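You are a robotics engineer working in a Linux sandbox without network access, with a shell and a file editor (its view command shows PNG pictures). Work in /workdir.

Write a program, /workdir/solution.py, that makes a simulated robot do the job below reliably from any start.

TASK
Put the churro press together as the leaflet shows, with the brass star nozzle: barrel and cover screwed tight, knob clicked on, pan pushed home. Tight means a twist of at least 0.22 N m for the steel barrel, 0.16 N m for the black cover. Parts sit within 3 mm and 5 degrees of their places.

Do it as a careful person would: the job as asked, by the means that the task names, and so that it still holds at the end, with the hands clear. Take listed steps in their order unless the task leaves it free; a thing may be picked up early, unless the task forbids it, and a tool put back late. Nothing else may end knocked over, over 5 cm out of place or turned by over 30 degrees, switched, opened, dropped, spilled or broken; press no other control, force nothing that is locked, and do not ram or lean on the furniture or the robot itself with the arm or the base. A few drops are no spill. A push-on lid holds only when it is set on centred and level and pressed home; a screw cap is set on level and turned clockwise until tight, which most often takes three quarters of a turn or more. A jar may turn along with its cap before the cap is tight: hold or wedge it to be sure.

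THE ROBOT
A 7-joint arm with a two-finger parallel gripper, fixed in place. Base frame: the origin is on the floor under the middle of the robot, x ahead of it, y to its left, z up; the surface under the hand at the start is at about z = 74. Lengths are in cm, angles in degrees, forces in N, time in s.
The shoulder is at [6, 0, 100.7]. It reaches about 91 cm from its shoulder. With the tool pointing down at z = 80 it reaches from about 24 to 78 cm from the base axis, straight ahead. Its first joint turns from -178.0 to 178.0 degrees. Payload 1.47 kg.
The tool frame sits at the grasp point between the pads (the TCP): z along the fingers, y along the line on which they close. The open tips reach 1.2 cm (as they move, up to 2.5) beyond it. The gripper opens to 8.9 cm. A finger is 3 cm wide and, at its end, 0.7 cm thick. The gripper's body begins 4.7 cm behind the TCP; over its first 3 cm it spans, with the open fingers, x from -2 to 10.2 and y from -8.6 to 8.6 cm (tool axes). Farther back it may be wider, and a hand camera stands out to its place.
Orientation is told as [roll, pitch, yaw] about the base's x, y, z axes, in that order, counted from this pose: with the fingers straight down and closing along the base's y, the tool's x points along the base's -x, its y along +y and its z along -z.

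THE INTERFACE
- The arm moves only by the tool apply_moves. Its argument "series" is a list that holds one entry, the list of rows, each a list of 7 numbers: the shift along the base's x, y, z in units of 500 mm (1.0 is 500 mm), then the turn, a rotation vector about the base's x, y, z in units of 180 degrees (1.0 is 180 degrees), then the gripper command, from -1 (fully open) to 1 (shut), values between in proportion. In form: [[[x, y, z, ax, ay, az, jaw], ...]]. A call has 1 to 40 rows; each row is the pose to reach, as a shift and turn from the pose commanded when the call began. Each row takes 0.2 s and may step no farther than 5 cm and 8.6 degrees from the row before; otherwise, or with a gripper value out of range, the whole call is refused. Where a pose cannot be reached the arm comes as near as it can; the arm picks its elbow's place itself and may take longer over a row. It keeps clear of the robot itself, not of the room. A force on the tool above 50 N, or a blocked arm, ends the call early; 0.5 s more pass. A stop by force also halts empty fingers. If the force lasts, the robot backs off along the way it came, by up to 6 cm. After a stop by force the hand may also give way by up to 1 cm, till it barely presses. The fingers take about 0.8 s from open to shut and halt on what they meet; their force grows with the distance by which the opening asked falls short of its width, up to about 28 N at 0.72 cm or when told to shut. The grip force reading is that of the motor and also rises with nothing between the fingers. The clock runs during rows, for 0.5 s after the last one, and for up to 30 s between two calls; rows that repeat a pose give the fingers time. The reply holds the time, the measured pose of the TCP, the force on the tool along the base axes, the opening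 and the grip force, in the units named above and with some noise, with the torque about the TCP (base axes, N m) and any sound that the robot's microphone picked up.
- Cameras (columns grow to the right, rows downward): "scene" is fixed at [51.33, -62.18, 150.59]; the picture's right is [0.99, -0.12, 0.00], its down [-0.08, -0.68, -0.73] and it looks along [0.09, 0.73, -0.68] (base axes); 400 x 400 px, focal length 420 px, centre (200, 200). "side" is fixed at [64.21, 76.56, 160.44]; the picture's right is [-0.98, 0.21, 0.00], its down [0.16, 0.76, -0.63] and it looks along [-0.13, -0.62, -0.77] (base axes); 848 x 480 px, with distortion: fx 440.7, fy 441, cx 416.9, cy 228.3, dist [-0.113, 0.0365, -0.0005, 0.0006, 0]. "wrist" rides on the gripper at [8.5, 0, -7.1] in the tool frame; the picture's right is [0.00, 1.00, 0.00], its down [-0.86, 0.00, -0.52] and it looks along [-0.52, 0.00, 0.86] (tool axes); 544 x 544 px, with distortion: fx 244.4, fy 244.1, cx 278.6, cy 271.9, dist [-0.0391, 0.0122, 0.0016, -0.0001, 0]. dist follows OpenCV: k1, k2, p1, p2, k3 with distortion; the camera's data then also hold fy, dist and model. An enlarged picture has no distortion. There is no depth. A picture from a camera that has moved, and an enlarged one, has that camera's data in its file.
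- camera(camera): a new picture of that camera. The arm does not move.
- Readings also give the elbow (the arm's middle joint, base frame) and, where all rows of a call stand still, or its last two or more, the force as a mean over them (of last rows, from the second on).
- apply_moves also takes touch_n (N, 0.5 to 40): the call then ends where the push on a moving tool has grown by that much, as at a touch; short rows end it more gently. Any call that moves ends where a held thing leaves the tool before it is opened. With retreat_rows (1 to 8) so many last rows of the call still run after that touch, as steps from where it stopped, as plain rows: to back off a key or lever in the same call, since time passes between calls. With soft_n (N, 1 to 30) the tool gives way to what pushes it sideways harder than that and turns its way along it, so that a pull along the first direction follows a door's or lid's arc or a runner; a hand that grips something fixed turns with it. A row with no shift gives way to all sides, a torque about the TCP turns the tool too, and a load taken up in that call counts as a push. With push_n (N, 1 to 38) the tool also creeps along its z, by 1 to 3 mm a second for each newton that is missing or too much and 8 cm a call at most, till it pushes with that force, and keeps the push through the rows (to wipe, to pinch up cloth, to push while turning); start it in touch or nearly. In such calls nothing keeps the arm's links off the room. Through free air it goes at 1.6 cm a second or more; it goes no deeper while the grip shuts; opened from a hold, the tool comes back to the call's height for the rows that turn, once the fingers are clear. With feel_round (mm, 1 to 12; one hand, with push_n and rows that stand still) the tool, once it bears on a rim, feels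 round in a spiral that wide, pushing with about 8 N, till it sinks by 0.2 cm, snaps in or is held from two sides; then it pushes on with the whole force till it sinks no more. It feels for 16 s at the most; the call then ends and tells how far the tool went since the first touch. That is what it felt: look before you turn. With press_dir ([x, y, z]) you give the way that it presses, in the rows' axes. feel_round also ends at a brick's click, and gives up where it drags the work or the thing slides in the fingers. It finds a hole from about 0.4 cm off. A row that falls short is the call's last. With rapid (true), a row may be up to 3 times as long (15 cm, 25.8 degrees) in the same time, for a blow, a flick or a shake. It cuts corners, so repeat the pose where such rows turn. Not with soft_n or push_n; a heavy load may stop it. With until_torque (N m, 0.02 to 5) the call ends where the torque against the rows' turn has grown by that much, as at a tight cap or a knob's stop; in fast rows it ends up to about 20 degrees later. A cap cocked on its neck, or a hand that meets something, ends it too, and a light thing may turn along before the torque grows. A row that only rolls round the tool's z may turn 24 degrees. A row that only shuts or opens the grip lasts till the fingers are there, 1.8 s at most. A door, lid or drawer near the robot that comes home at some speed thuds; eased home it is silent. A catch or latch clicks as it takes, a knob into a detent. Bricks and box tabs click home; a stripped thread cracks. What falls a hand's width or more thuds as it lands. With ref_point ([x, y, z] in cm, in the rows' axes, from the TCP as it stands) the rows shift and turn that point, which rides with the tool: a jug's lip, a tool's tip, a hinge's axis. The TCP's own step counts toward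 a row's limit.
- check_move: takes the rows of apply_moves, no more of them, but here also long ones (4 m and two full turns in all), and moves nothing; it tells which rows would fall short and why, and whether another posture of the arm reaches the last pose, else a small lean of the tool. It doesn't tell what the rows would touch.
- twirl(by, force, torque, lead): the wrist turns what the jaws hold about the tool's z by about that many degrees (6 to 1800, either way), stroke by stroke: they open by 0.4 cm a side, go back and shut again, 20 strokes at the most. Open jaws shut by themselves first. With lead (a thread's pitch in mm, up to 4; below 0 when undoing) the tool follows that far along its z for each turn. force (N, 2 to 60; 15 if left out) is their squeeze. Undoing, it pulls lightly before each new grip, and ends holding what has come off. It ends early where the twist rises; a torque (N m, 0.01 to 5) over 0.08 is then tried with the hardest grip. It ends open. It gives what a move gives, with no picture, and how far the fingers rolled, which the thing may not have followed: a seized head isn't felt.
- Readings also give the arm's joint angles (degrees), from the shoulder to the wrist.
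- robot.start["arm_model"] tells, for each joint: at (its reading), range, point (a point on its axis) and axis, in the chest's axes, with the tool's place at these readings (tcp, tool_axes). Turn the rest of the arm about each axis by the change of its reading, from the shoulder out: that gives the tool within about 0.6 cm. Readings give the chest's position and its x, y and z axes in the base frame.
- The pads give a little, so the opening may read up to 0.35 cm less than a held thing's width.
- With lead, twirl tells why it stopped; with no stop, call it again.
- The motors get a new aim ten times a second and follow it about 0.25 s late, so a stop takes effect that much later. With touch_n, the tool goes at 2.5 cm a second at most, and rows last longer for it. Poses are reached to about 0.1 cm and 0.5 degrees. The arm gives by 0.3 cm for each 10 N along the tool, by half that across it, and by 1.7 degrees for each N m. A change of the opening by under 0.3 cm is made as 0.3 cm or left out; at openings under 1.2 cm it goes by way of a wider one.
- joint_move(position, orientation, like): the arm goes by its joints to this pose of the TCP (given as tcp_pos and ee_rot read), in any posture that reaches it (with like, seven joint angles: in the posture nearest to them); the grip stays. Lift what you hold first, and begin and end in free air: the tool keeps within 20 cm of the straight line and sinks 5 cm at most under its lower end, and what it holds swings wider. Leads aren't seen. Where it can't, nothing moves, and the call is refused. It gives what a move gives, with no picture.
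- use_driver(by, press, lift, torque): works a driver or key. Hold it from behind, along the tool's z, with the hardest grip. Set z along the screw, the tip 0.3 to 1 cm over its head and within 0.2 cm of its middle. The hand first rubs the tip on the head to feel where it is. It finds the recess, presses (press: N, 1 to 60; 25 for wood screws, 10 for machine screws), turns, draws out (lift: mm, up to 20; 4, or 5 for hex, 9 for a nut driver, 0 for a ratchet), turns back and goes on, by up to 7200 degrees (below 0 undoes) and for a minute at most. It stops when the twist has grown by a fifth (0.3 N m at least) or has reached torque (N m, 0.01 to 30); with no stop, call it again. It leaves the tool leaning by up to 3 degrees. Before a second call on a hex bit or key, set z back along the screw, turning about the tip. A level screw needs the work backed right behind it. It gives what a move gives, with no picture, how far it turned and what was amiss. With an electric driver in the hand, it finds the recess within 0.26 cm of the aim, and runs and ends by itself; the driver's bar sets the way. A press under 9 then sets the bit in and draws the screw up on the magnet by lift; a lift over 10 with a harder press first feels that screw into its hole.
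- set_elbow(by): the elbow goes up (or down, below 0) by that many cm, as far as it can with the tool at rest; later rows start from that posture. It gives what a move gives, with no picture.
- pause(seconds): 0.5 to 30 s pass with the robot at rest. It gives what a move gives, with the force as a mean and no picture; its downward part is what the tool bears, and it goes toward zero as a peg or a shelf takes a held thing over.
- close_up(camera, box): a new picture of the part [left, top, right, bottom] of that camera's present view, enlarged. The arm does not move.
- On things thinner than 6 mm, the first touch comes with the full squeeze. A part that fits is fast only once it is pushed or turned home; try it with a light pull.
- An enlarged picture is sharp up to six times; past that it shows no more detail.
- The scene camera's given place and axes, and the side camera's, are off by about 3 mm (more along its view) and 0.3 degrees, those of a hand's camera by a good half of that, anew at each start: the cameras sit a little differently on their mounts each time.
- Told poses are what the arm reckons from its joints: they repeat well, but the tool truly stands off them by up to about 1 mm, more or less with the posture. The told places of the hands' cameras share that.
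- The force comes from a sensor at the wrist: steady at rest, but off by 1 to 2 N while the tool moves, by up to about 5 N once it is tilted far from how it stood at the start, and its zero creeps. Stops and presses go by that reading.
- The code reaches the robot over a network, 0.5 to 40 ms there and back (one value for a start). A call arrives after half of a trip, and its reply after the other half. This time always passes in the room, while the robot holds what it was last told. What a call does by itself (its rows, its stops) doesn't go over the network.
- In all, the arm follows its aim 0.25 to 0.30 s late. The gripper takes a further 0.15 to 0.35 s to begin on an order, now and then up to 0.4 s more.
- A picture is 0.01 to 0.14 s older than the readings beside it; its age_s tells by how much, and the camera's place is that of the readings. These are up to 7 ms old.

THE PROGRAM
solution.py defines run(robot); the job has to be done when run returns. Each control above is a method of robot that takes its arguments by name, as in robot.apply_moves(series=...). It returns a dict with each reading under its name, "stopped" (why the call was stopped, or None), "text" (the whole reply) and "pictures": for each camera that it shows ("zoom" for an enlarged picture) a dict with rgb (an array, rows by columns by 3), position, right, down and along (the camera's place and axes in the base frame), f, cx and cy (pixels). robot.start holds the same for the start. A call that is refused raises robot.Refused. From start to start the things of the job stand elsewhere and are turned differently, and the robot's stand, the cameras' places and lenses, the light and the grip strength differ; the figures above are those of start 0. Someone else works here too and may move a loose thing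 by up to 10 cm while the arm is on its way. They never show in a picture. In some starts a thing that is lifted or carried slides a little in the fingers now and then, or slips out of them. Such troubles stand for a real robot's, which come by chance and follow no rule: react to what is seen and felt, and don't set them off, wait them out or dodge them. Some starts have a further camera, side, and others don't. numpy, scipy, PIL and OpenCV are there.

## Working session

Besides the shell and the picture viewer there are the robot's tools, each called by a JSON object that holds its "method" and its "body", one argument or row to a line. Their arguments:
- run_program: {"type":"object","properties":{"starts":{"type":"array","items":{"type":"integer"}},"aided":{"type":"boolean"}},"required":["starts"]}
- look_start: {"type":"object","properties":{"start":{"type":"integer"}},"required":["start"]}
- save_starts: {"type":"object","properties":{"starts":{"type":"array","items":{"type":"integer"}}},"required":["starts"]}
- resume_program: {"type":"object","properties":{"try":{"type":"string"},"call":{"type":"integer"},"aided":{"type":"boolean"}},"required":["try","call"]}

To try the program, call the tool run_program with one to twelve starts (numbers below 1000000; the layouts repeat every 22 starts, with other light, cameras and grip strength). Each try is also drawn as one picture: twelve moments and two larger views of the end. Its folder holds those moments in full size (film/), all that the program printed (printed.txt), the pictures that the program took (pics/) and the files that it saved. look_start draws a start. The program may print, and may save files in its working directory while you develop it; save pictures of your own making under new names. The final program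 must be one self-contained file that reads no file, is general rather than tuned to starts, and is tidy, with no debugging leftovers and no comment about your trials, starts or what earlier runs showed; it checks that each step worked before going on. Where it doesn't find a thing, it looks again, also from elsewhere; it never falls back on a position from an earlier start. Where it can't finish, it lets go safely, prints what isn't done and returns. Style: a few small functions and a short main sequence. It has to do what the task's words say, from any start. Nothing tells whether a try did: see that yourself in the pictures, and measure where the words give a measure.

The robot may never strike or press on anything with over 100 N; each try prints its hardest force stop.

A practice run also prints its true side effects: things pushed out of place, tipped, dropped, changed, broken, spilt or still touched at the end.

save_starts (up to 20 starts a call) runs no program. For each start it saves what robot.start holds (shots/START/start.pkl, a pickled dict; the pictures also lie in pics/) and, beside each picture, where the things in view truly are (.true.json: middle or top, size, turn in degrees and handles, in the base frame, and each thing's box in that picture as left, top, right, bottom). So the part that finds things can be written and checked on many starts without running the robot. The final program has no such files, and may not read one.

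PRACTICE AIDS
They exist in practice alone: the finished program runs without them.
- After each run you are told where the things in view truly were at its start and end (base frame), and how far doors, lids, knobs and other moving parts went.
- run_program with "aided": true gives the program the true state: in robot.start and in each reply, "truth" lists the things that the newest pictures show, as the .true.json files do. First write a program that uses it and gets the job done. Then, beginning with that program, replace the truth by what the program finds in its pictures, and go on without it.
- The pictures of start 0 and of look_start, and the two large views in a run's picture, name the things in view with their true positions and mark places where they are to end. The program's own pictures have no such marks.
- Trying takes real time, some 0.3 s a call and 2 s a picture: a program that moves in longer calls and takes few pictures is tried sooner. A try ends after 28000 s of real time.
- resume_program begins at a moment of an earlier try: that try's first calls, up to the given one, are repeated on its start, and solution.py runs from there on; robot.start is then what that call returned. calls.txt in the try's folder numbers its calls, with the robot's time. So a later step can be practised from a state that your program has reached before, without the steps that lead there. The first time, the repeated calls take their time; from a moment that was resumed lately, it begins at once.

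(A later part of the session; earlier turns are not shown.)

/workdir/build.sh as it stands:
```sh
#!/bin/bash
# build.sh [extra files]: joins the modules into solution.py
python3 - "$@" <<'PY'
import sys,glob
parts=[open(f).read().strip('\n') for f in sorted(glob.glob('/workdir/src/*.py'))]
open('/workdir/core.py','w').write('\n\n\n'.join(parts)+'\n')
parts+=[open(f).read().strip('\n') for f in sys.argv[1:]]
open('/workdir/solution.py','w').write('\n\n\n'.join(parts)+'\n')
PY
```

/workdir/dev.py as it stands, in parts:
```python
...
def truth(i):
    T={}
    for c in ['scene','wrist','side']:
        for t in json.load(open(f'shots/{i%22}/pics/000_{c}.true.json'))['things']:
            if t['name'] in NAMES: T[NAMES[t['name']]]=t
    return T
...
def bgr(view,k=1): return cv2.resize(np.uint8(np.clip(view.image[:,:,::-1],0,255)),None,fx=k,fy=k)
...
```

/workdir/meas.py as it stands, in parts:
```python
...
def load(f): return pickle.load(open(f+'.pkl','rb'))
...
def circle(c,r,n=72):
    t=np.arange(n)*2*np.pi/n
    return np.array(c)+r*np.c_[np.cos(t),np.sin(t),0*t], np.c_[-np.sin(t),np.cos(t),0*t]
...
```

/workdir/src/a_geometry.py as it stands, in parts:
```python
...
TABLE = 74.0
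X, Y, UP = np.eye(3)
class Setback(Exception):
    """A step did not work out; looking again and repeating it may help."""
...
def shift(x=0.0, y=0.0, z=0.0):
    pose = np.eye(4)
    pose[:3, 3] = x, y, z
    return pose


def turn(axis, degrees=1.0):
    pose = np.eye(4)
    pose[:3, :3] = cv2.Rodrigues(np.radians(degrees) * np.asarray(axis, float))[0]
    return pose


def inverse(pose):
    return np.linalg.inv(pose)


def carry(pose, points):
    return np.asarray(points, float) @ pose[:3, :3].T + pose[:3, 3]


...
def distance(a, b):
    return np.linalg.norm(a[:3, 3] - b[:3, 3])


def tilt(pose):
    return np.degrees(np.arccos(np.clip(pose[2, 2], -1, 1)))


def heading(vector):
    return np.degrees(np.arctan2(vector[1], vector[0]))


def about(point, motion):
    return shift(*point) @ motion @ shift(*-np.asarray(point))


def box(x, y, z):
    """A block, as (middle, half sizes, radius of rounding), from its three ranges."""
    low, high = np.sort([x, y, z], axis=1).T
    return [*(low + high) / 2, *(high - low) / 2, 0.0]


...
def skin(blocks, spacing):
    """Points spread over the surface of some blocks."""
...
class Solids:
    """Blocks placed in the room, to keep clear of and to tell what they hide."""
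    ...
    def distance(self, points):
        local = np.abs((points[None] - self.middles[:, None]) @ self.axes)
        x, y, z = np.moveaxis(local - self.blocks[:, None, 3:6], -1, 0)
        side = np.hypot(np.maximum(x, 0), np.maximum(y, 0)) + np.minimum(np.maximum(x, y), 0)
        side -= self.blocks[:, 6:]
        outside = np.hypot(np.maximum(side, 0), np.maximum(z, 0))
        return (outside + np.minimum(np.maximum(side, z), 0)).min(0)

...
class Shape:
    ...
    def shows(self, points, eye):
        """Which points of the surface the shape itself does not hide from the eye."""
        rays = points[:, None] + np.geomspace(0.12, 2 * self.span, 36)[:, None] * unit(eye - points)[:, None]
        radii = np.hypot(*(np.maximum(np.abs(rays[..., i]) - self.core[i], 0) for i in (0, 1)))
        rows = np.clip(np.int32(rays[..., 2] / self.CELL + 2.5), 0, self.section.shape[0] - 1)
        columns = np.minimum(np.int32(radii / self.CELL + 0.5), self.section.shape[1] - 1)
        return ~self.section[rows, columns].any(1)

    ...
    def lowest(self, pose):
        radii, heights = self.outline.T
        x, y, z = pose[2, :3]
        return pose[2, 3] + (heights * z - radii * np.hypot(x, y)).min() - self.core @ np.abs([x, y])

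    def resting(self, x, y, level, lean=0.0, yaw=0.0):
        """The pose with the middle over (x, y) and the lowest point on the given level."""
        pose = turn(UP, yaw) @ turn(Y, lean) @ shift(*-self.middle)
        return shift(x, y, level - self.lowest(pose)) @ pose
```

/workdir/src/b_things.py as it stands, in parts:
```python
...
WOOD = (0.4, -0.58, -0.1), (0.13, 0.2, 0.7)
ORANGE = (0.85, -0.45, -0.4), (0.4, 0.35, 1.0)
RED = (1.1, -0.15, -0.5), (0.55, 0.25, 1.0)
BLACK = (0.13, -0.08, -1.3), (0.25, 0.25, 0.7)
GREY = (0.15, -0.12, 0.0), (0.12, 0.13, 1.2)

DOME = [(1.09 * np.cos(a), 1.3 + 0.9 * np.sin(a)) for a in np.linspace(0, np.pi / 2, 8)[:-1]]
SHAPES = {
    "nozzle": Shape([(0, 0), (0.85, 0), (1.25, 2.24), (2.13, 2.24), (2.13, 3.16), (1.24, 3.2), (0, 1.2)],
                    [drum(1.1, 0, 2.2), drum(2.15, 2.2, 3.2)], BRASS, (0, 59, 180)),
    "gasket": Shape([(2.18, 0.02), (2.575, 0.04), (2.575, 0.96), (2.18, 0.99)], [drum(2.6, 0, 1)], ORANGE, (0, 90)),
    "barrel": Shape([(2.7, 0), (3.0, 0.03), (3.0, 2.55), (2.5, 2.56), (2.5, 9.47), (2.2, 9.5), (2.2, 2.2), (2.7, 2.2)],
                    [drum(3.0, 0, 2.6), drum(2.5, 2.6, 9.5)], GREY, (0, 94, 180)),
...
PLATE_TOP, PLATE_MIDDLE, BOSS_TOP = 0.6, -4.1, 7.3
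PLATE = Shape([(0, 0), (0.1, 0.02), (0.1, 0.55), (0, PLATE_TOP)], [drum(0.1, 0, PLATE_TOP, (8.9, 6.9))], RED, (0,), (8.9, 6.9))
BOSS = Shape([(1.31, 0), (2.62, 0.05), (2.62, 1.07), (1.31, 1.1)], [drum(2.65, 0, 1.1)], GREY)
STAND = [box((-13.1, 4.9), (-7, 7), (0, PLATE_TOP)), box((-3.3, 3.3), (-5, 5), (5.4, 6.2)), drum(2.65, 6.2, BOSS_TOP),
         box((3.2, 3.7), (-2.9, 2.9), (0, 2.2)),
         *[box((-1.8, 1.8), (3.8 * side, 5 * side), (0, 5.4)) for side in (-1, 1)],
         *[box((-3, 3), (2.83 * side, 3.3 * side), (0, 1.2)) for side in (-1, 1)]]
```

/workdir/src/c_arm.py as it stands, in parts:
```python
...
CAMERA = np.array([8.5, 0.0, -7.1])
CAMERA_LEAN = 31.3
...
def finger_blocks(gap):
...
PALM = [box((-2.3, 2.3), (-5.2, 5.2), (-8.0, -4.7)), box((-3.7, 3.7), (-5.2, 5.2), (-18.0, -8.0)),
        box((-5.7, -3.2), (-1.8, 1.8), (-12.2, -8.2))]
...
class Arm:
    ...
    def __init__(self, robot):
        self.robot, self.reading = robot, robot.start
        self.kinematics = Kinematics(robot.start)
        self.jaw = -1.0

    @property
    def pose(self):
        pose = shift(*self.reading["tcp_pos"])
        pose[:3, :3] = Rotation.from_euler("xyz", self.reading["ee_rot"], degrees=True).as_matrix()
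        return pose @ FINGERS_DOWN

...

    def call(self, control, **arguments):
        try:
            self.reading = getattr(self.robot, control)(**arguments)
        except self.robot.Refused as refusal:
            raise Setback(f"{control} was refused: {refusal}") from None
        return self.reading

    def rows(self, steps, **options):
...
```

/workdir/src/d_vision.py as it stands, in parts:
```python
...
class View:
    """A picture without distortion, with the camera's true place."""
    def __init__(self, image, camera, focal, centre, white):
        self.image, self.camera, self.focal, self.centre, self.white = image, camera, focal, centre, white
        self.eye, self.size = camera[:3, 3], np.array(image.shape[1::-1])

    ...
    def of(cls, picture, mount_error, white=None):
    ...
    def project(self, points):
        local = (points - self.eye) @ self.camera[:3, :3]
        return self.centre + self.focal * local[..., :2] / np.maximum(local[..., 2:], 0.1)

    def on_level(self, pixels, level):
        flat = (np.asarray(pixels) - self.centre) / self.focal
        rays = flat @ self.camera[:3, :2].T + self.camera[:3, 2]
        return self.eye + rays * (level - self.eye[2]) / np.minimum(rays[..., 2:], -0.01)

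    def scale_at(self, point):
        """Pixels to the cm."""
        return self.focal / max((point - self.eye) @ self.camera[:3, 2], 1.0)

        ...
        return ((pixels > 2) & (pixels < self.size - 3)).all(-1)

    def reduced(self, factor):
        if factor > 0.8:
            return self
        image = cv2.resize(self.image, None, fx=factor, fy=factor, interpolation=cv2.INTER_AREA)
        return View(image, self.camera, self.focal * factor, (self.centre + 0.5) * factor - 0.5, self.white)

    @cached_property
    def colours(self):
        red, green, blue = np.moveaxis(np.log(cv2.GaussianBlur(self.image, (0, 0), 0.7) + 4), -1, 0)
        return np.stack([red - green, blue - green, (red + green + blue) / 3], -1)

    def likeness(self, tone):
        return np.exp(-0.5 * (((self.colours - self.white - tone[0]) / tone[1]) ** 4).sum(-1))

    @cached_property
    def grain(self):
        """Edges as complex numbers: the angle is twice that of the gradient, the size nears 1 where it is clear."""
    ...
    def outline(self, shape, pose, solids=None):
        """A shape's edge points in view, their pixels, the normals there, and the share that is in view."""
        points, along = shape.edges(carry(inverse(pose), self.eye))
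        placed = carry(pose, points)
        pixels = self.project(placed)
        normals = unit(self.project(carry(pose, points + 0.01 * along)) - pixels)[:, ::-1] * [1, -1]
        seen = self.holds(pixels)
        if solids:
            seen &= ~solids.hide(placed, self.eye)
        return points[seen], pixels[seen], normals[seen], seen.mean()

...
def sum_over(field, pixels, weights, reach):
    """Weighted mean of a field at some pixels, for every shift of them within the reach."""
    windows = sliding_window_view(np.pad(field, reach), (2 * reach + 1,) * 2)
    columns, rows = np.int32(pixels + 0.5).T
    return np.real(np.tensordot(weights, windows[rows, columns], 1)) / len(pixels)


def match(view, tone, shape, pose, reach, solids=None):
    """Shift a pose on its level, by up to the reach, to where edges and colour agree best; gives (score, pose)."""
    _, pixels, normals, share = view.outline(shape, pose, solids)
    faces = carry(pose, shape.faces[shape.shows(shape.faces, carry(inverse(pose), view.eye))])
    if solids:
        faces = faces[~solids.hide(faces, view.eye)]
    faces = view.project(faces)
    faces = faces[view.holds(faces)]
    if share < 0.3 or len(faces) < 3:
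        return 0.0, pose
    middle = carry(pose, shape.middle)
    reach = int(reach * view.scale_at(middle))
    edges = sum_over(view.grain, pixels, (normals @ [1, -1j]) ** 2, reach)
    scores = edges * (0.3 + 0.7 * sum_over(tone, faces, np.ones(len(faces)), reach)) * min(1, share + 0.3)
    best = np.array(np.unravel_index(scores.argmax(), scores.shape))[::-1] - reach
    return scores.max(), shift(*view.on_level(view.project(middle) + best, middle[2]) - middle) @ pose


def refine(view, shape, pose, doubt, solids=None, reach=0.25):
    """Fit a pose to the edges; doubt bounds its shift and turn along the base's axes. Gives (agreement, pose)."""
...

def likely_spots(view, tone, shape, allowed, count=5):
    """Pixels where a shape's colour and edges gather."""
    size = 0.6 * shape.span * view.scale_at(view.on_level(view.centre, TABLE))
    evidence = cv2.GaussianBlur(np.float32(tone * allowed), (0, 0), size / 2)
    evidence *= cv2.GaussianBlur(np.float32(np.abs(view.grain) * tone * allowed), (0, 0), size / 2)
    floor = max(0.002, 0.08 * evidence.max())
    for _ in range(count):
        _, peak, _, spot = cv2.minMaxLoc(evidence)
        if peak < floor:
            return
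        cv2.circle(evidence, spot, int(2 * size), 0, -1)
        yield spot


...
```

View /workdir/v/a.png

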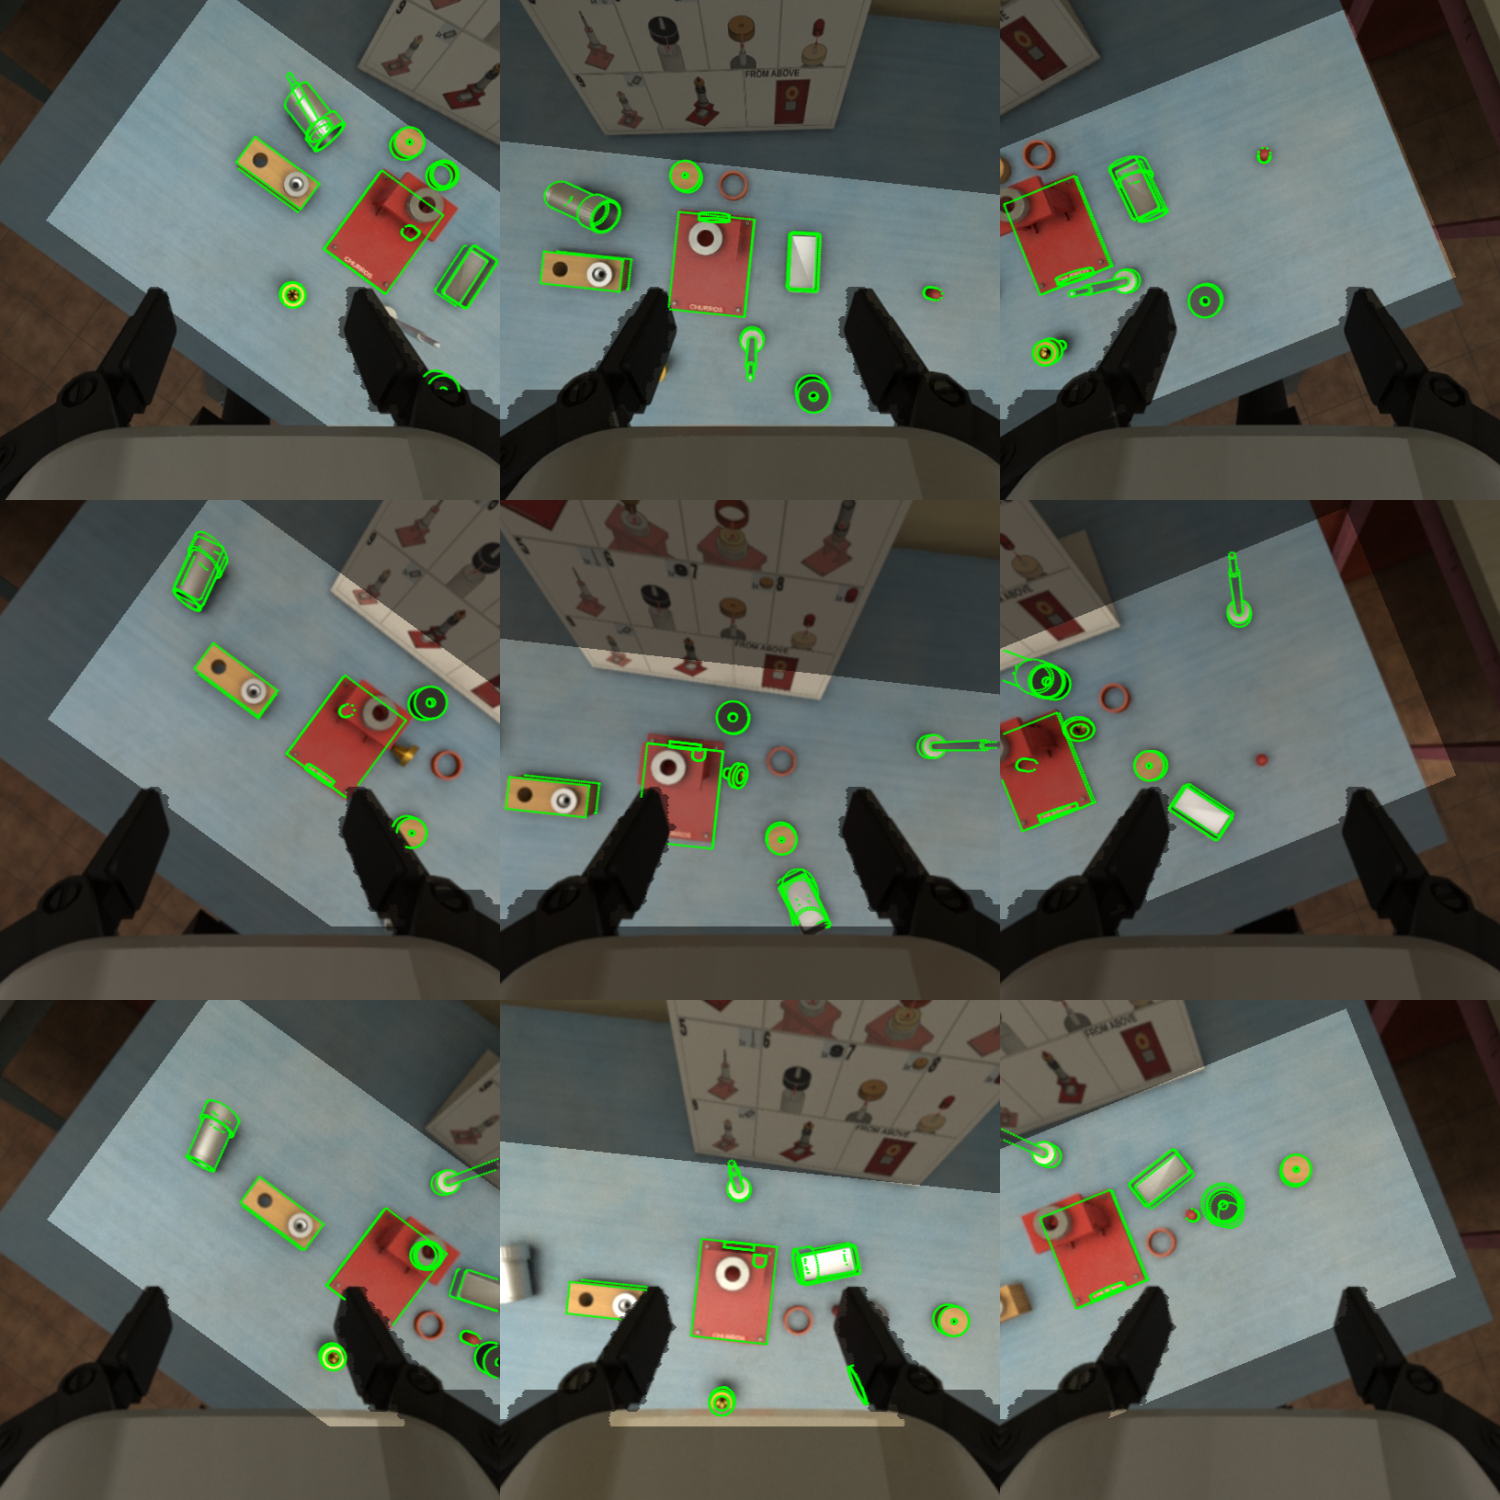

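```bash
cd /workdir; python3 - <<'EOF'
s=open('src/d_vision.py').read()
s=s.replace("return points[seen], pixels[seen], normals[seen], seen.mean()","return points[seen], pixels[seen], normals[seen], seen.sum() / max(len(seen), 1)")
s=s.replace("if share < 0.3 or len(faces) < 3:","if share < 0.3 or len(faces) < 3 or len(pixels) < 10:")
s=s.replace('''    def reduced(self, factor):
        if factor > 0.8:
''','''    def reduced(self, point, scale):
        """The picture at no more than about so many pixels to the cm at a point."""
        factor = scale / self.scale_at(point)
        if factor > 0.8:
''')
s=s.replace('''    @cached_property
    def grain(self):''','''    def covered(self, placed):
        """Mask of the pixels that some placed blocks fill."""
        mask = np.zeros(self.size[::-1], np.uint8)
        for pose, blocks in placed:
            for block in blocks:
                points = carry(pose, skin([block], 0.4 * max(block[3:])))
                points = points[(points - self.eye) @ self.camera[:3, 2] > 1]
                if len(points) > 2:
                    cv2.fillConvexPoly(mask, cv2.convexHull(np.int32(self.project(points))), 1)
        return cv2.dilate(mask, np.ones((5, 5), np.uint8)) > 0

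    @cached_property
    def grain(self):''')
s=s[:s.index('def likely_spots')]
s+='''def likely_spots(view, shape, allowed, count):
    """Places where a shape's colour and edges gather."""
    size = 0.6 * shape.span * view.scale_at(view.on_level(view.centre, TABLE))
    tone = view.likeness(shape.tone) * allowed
    evidence = cv2.GaussianBlur(np.float32(tone), (0, 0), size / 2)
    evidence *= cv2.GaussianBlur(np.float32(np.abs(view.grain) * tone), (0, 0), size / 2)
    floor = max(0.002, 0.05 * evidence.max())
    for _ in range(count):
        _, peak, _, spot = cv2.minMaxLoc(evidence)
        if peak < floor:
            return
        cv2.circle(evidence, spot, int(2 * size), 0, -1)
        yield view.on_level(spot, TABLE + min(shape.height / 2, 2.5))


def ways_to_lie(shape):
    for lean in shape.leans:
        period = 360 if lean % 180 else 1 if shape.round else 180
        for yaw in range(0, period, 15 if shape.span > 4 else 30):
            yield lean, yaw


def detect(view, shape, spot, level_at, solids, reach=1.0):
    """The best way in which a thing can be at rest near a spot; gives (score, pose)."""
    tone, found = view.likeness(shape.tone), []
    guesses = [match(view, tone, shape, shape.resting(*spot[:2], level_at(spot), *way), reach + 0.6 * shape.span)
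               for way in ways_to_lie(shape)]
    for _, pose in sorted(guesses, key=lambda guess: -guess[0])[:4]:
        middle = carry(pose, shape.middle)
        settled = view.on_level(view.project(middle), middle[2] + level_at(middle) - shape.lowest(pose))
        pose = match(view, tone, shape, shift(*settled - middle) @ pose, 1.0, solids)[1]
        pose = refine(view, shape, pose, (0.5, 0.5, 0.02, 0.1, 0.1, 10), solids, 0.6)[1]
        found.append((match(view, tone, shape, pose, 0.15, solids)[0] * (1 if tilt(pose) < 5 else 0.9), pose))
    return max(found, key=lambda guess: guess[0])


def table_colour(view):
    """The colour of the table in an overview: that of its bluer pixels."""
    colours = view.colours[:view.size[1] // 2].reshape(-1, 3)
    blueness = colours[:, 1] - colours[:, 0]
    return np.median(colours[blueness > np.percentile(blueness, 95) - 0.15], axis=0)


def table_top(view):
    """Corners of the stretch of table that an overview shows."""
    bare = cv2.morphologyEx(np.uint8(view.likeness(BARE) > 0.5), cv2.MORPH_OPEN, np.ones((7, 7), np.uint8))
    patches = cv2.findContours(bare, cv2.RETR_EXTERNAL, cv2.CHAIN_APPROX_SIMPLE)[0]
    if not patches:
        return np.zeros((0, 3))
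    return view.on_level(cv2.convexHull(max(patches, key=cv2.contourArea))[:, 0], TABLE)


def leaflet_foot(view):
    """The long straight border between table and paper; gives (score, pose of its middle)."""
    ahead, across = np.meshgrid(np.arange(65, 110, 0.25), np.arange(-60, 60, 0.5), indexing="ij")
    grid, found = np.stack([ahead, across, np.full_like(ahead, TABLE)], -1), []
    for yaw in range(-30, 31):
        turned = about((85, 0, 0), turn(UP, yaw))
        pixels = np.float32(view.project(carry(turned, grid)))
        bare, paper = (cv2.blur(cv2.remap(np.float32(view.likeness(tone)), pixels, None, cv2.INTER_LINEAR), (1, 4))
                       for tone in (BARE, PAPER))
        border = cv2.blur(np.roll(bare, 2, axis=0) * np.roll(paper, -2, axis=0), (2 * LEAFLET_WIDTH, 1))
        found.append((border.max(), turned @ shift(*grid[np.unravel_index(border.argmax(), border.shape)])))
    return max(found, key=lambda guess: guess[0])
'''
s=s.replace('''    def likeness(self, tone):
        return np.exp(-0.5 * (((self.colours - self.white - tone[0]) / tone[1]) ** 4).sum(-1))
''','''    def likeness(self, tone):
        if tone not in self.tones:
            self.tones[tone] = np.exp(-0.5 * np.square(np.square((self.colours - self.white - tone[0]) / tone[1])).sum(-1))
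        return self.tones[tone]
''')
s=s.replace("self.eye, self.size = camera[:3, 3], np.array(image.shape[1::-1])","self.eye, self.size, self.tones = camera[:3, 3], np.array(image.shape[1::-1]), {}")
s=s.replace("def match(view, tone, shape, pose, reach, solids=None):","def match(view, shape, pose, reach, solids=None):")
s=s.replace("sum_over(tone, faces","sum_over(view.likeness(shape.tone), faces").replace("match(view, tone, shape","match(view, shape")
s=s.replace("    tone, found = view.likeness(shape.tone), []\n","    found = []\n")
open('src/d_vision.py','w').write(s)
s=open('src/b_things.py').read()
s=s.replace("GREY = (0.15, -0.12, 0.0), (0.12, 0.13, 1.2)\n","""GREY = (0.15, -0.12, 0.0), (0.12, 0.13, 1.2)
PAPER = (0.21, -0.2, 0.0), (0.09, 0.1, 0.7)
BARE = (0.0, 0.0, 0.0), (0.12, 0.1, 0.6)
""")
s=s.replace("ORANGE = (0.85, -0.45, -0.4), (0.4, 0.35, 1.0)","ORANGE = (0.8, -0.4, -0.4), (0.42, 0.35, 1.0)")
s+='''
LEAFLET_WIDTH, LEAFLET_LEAN = 42, 28
LEAFLET = [box((0, 10), (-22, 22), (-5, 31))]
FURNITURE = [(shift(z=TABLE), [box((-200, 200), (-200, 200), (-50, 0))])]
'''
open('src/b_things.py','w').write(s)
EOF
cat > src/e_scene.py <<'EOF'
# ---------------------------------------------------------------- what is where

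OVERVIEWS = [(50, -18), (72, 7), (50, 32)]
MORE_OVERVIEWS = [(68, -25), (68, 38), (42, 5), (58, 10), (42, -30), (42, 45)]
FAIR, SURE = 0.28, 0.42


class Scene:
    """The things as last seen, and the looking that keeps them up to date."""

    def __init__(self, arm):
        self.arm = arm
        self.mount_error, self.white = np.zeros(3), None
        self.stand = self.leaflet = None
        self.table = np.zeros((0, 2), np.float32)
        self.loose, self.fitted = {}, {}
        self.held, self.in_hand = None, None

    def placed(self, but=()):
        """Every known thing that is not in the hand, as (pose, blocks)."""
        things = {**self.loose, **self.fitted}
        placed = [(pose, SHAPES[name].blocks) for name, pose in things.items() if name not in but]
        if self.stand is not None and "stand" not in but:
            placed.append((self.stand, STAND))
        if self.leaflet is not None:
            placed.append((self.leaflet, LEAFLET))
        return placed

    def hand(self):
        return [(self.arm.pose, PALM + finger_blocks(self.arm.gap))]

    def screens(self, but=()):
        """What may hide a thing from the camera."""
        held = [(self.arm.pose @ self.in_hand, SHAPES[self.held].blocks)] if self.held not in (None, *but) else []
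        return Solids(self.hand() + held + self.placed(but))

    def level_at(self, point):
        if self.stand is not None:
            x, y, _ = carry(inverse(self.stand), point)
            if abs(x - PLATE_MIDDLE) < 9 and abs(y) < 7:
                return TABLE + PLATE_TOP
        return TABLE

    def inside_table(self, point):
        return cv2.pointPolygonTest(self.table, (float(point[0]), float(point[1])), True)

    def picture(self):
        picture = self.arm.ask("camera", camera="wrist")["pictures"]["wrist"]
        view = View.of(picture, self.mount_error, self.white)
        if self.white is None:
            self.white = view.white = table_colour(view)
        return view

    def close_up(self, points):
        """An enlarged picture that holds some points."""
        pixels = self.arm.wrist_pixels(points)
        size = self.arm.picture_size
        half = np.clip(np.ptp(pixels, axis=0).max() / 2, size / 12, size / 2)
        middle = np.clip((pixels.min(0) + pixels.max(0)) / 2, half, size - half)
        corners = [int(value) for value in (*middle - half, *middle + half)]
        return View.of(self.arm.ask("close_up", camera="wrist", box=corners)["pictures"]["zoom"], self.mount_error, self.white)

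    def measure(self, shape, pose, doubt, but, reach=1.0):
        """Fit a shape that is within the reach of a pose to a close-up; gives (agreement, pose)."""
        points = carry(pose, shape.skin)
        view = self.close_up(np.vstack([points + 0.7 * reach * way for way in (X, -X, Y, -Y)]))
        screens = self.screens(but)
        coarse = view.reduced(carry(pose, shape.middle), 14)
        pose = match(coarse, shape, pose, reach, screens)[1]
        pose = refine(coarse, shape, pose, doubt, screens, 0.4)[1]
        return refine(view, shape, pose, doubt, screens, 0.15)

    def search(self, view, name, count=4, on_stand=False):
        """Guesses, as (score, pose), of where a thing lies in an overview, away from the known things."""
        shape, but = SHAPES[name], (name, "stand") if on_stand else (name,)
        allowed = np.zeros(view.size[::-1], np.uint8)
        cv2.fillConvexPoly(allowed, cv2.convexHull(np.int32(view.project(table_top(view)))), 1)
        allowed[view.covered(view.hand + self.placed(but))] = 0
        screens, others = Solids(view.hand + self.placed((name,))), Solids(FURNITURE + self.placed((name,)))
        guesses = [detect(view, shape, spot, self.level_at, screens) for spot in likely_spots(view, shape, allowed, count)]
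        return sorted(((score, pose) for score, pose in guesses
                       if np.mean(others.distance(carry(pose, shape.skin)) < -0.3) < 0.1), key=lambda guess: -guess[0])

    def take_stock(self, views, names):
        """Find things in some overviews; the surest claims its place first."""
        guesses = {name: self.best_guess(views, name) for name in names}
        while guesses:
            name = max(guesses, key=lambda key: guesses[key][0])
            score, pose = guesses.pop(name)
            if score < FAIR:
                return
            self.loose[name] = pose
            taken = Solids([(pose, SHAPES[name].blocks)])
            for other, (_, guess) in guesses.items():
                if guess is not None and taken.distance(carry(guess, SHAPES[other].skin)).min() < 0:
                    guesses[other] = self.best_guess(views, other)

    def best_guess(self, views, name):
        guesses = [pose for view in views for _, pose in self.search(view, name)[:2]]
        return max([(0.0, None)] + [(self.support(views, name, pose) or 0.0, pose) for pose in guesses], key=lambda guess: guess[0])

    def support(self, views, name, pose):
        """How well the overviews that show a pose bear it out; None if none shows it."""
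        shape, scores = SHAPES[name], []
        for view in views:
            screens = Solids(view.hand + self.placed((name,)))
            if view.outline(shape, pose, screens)[3] > 0.6:
                scores.append(match(view, shape, pose, 0.6, screens)[0])
        return np.mean(scores) if scores else None

    def refresh(self, view):
        """Look for the things that an overview does not show where they were."""
        gone = {name: pose for name, pose in self.loose.items() if (self.support([view], name, pose) or 1) < FAIR}
        for name in gone:
            del self.loose[name]
        self.take_stock([view], [name for name in SHAPES if name not in (*self.loose, *self.fitted, self.held)])
        return gone

    def overview(self):
        view = self.picture()
        view.hand = self.hand()
        self.table = cv2.convexHull(np.float32(np.vstack([self.table, table_top(view)[:, :2]])))[:, 0]
        return view

    def find_stand(self, views):
        found = [(0.0, None)]
        for view in views:
            screens = Solids(view.hand)
            allowed = np.zeros(view.size[::-1], np.uint8)
            cv2.fillConvexPoly(allowed, cv2.convexHull(np.int32(view.project(table_top(view)))), 1)
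            for spot in likely_spots(view, PLATE, allowed, 2):
                score, plate = detect(view, PLATE, spot, lambda _: TABLE, screens)
                for yaw in (0, 180):
                    stand = shift(*plate[:2, 3], TABLE) @ turn(UP, heading(plate[:, 0]) + yaw) @ shift(-PLATE_MIDDLE)
                    found.append((score * match(view, BOSS, stand @ shift(z=BOSS_TOP - BOSS.height), 0.8, screens)[0], stand))
        score, stand = max(found, key=lambda guess: guess[0])
        self.stand = stand if score > FAIR ** 2 else None

    def find_leaflet(self, views):
        score, foot = max((leaflet_foot(view) for view in views), key=lambda guess: guess[0])
        self.leaflet = foot @ turn(Y, LEAFLET_LEAN) if score > 0.15 else None
EOF
python3 - <<'EOF'
s=open('/workdir/src/c_arm.py').read()
s=s.replace('''        self.jaw = -1.0

''','''        self.jaw = -1.0
        picture = robot.start["pictures"]["wrist"]
        self.lens = View.of(picture, np.zeros(3))
        self.picture_size = len(picture["rgb"])
        self.first_pose, self.distortion = self.pose, picture["dist"][:2]

''')
s=s.replace('''    def call(self, control, **arguments):
        try:
            self.reading = getattr(self.robot, control)(**arguments)
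        except self.robot.Refused as refusal:
            raise Setback(f"{control} was refused: {refusal}") from None
        return self.reading
''','''    def wrist_pixels(self, points):
        """Where points fall in the wrist camera's plain, distorted picture."""
        flat = self.lens.project(carry(self.first_pose @ inverse(self.pose), points)) - self.lens.centre
        square = np.minimum(np.square(flat / self.lens.focal).sum(1, keepdims=True), 2)
        return self.lens.centre + flat * (1 + self.distortion[0] * square + self.distortion[1] * square ** 2)

    def ask(self, control, **arguments):
        try:
            return getattr(self.robot, control)(**arguments)
        except self.robot.Refused as refusal:
            raise Setback(f"{control} was refused: {refusal}") from None

    def call(self, control, **arguments):
        self.reading = self.ask(control, **arguments)
        return self.reading
''')
open('/workdir/src/c_arm.py','w').write(s)
EOF
cat >> dev.py <<'EOF'
class FakeArm:
    gap=8.88
    def show(s,r):
        s.r=r; v=View.of(r['pictures']['wrist'],np.zeros(3)); s.pose=v.camera@turn(UP,-90)@turn(Y,CAMERA_LEAN)@shift(*-CAMERA)
    def ask(s,*a,**k): return s.r
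EOF
./build.sh; cat > t.py <<'EOF'
from dev import *
ims=[]
for i in (1,4,6,8,9,13):
    T=truth(i); a=FakeArm(); sc=Scene(a); views=[]; t0=time.time()
    for r in pickle.load(open(f'runs/007_start{i}/survey.pkl','rb')):
        a.show(r); views.append(sc.overview())
    sc.find_stand(views); t1=time.time(); sc.find_leaflet(views); t2=time.time(); sc.take_stock(views,SHAPES)
    print(i,sc.stand[:2,3],heading(sc.stand[:,0]).round(1),sc.leaflet[:2,3],heading(sc.leaflet[:,0]).round(1),[round(leaflet_foot(v)[0].item(),2) for v in views],np.array([t1-t0,t2-t1,time.time()-t2]).round(1))
    print('   ',' '.join(f"{n}:{sc.support(views,n,p):.2f}/{np.linalg.norm(carry(p,SHAPES[n].middle)-T[n]['centre']) if n in T else -1:.1f}/{tilt(p):.0f}" for n,p in sc.loose.items()), [n for n in SHAPES if n not in sc.loose])
    v=views[1]; im=bgr(v); im[v.covered(sc.placed())]//=2; ims.append(im)
grid(ims,3,'v/a.png',400)
EOF
python3 t.py
```

```text
1 [70.837 14.737] 0.3 [91.577 16.072] 8.0 [0.55, 0.72, 0.35] [ 1.5  0.4 15.4]
    gasket:0.82/0.2/0 knob:0.82/0.3/0 disc:0.74/0.2/0 pan:0.73/0.3/0 cover:0.71/0.2/0 nozzle:0.70/0.2/0 plunger:0.65/0.3/0 nozzle block:0.52/-1.0/0 barrel:0.48/0.3/94 []
4 [65.981 20.457] -0.7 [88.698 10.718] -5.0 [0.48, 0.75, 0.49] [ 1.4  0.5 17.2]
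    pan:0.82/0.4/0 gasket:0.82/0.7/0 knob:0.81/0.4/0 cover:0.78/0.2/0 nozzle:0.71/0.7/0 disc:0.66/0.7/0 plunger:0.65/0.6/0 barrel:0.52/0.8/94 nozzle block:0.50/-1.0/0 []
6 [65.976  4.947] -0.1 [84.03   8.039] -2.0 [0.5, 0.71, 0.53] [ 1.4  0.4 18.8]
    gasket:0.81/0.3/0 knob:0.81/0.3/0 disc:0.74/0.2/0 pan:0.67/0.3/0 plunger:0.67/0.3/0 cover:0.66/0.2/0 barrel:0.49/0.3/94 nozzle block:0.44/-1.0/0 ['nozzle']
8 [71.117 15.006] 0.4 [86.5 14. ] 0.0 [0.59, 0.77, 0.47] [ 1.4  0.5 17.1]
    gasket:0.83/0.1/0 knob:0.82/0.2/0 pan:0.74/0.2/0 disc:0.72/0.1/0 plunger:0.67/0.2/0 cover:0.60/0.1/0 barrel:0.57/0.2/94 nozzle block:0.51/0.1/0 ['nozzle']
9 [65.916 20.178] 0.0 [81.398 18.637] -2.0 [0.72, 0.74, 0.41] [ 1.4  0.4 17.1]
    cover:0.82/0.3/0 gasket:0.81/0.4/0 pan:0.79/0.3/0 plunger:0.70/0.1/0 disc:0.67/0.5/0 barrel:0.52/0.2/94 knob:0.52/0.3/90 nozzle block:0.50/-1.0/0 nozzle:0.45/0.4/59 []
13 [66.231 10.125] -0.1 [86.222 -0.565] -3.0 [0.26, 0.67, 0.64] [ 1.3  0.4 19.5]
    gasket:0.78/0.6/0 pan:0.69/0.3/0 plunger:0.66/0.1/0 disc:0.65/0.2/0 knob:0.58/0.4/0 cover:0.57/0.1/0 nozzle:0.54/0.4/0 nozzle block:0.45/0.4/0 barrel:0.34/0.1/94 []
```

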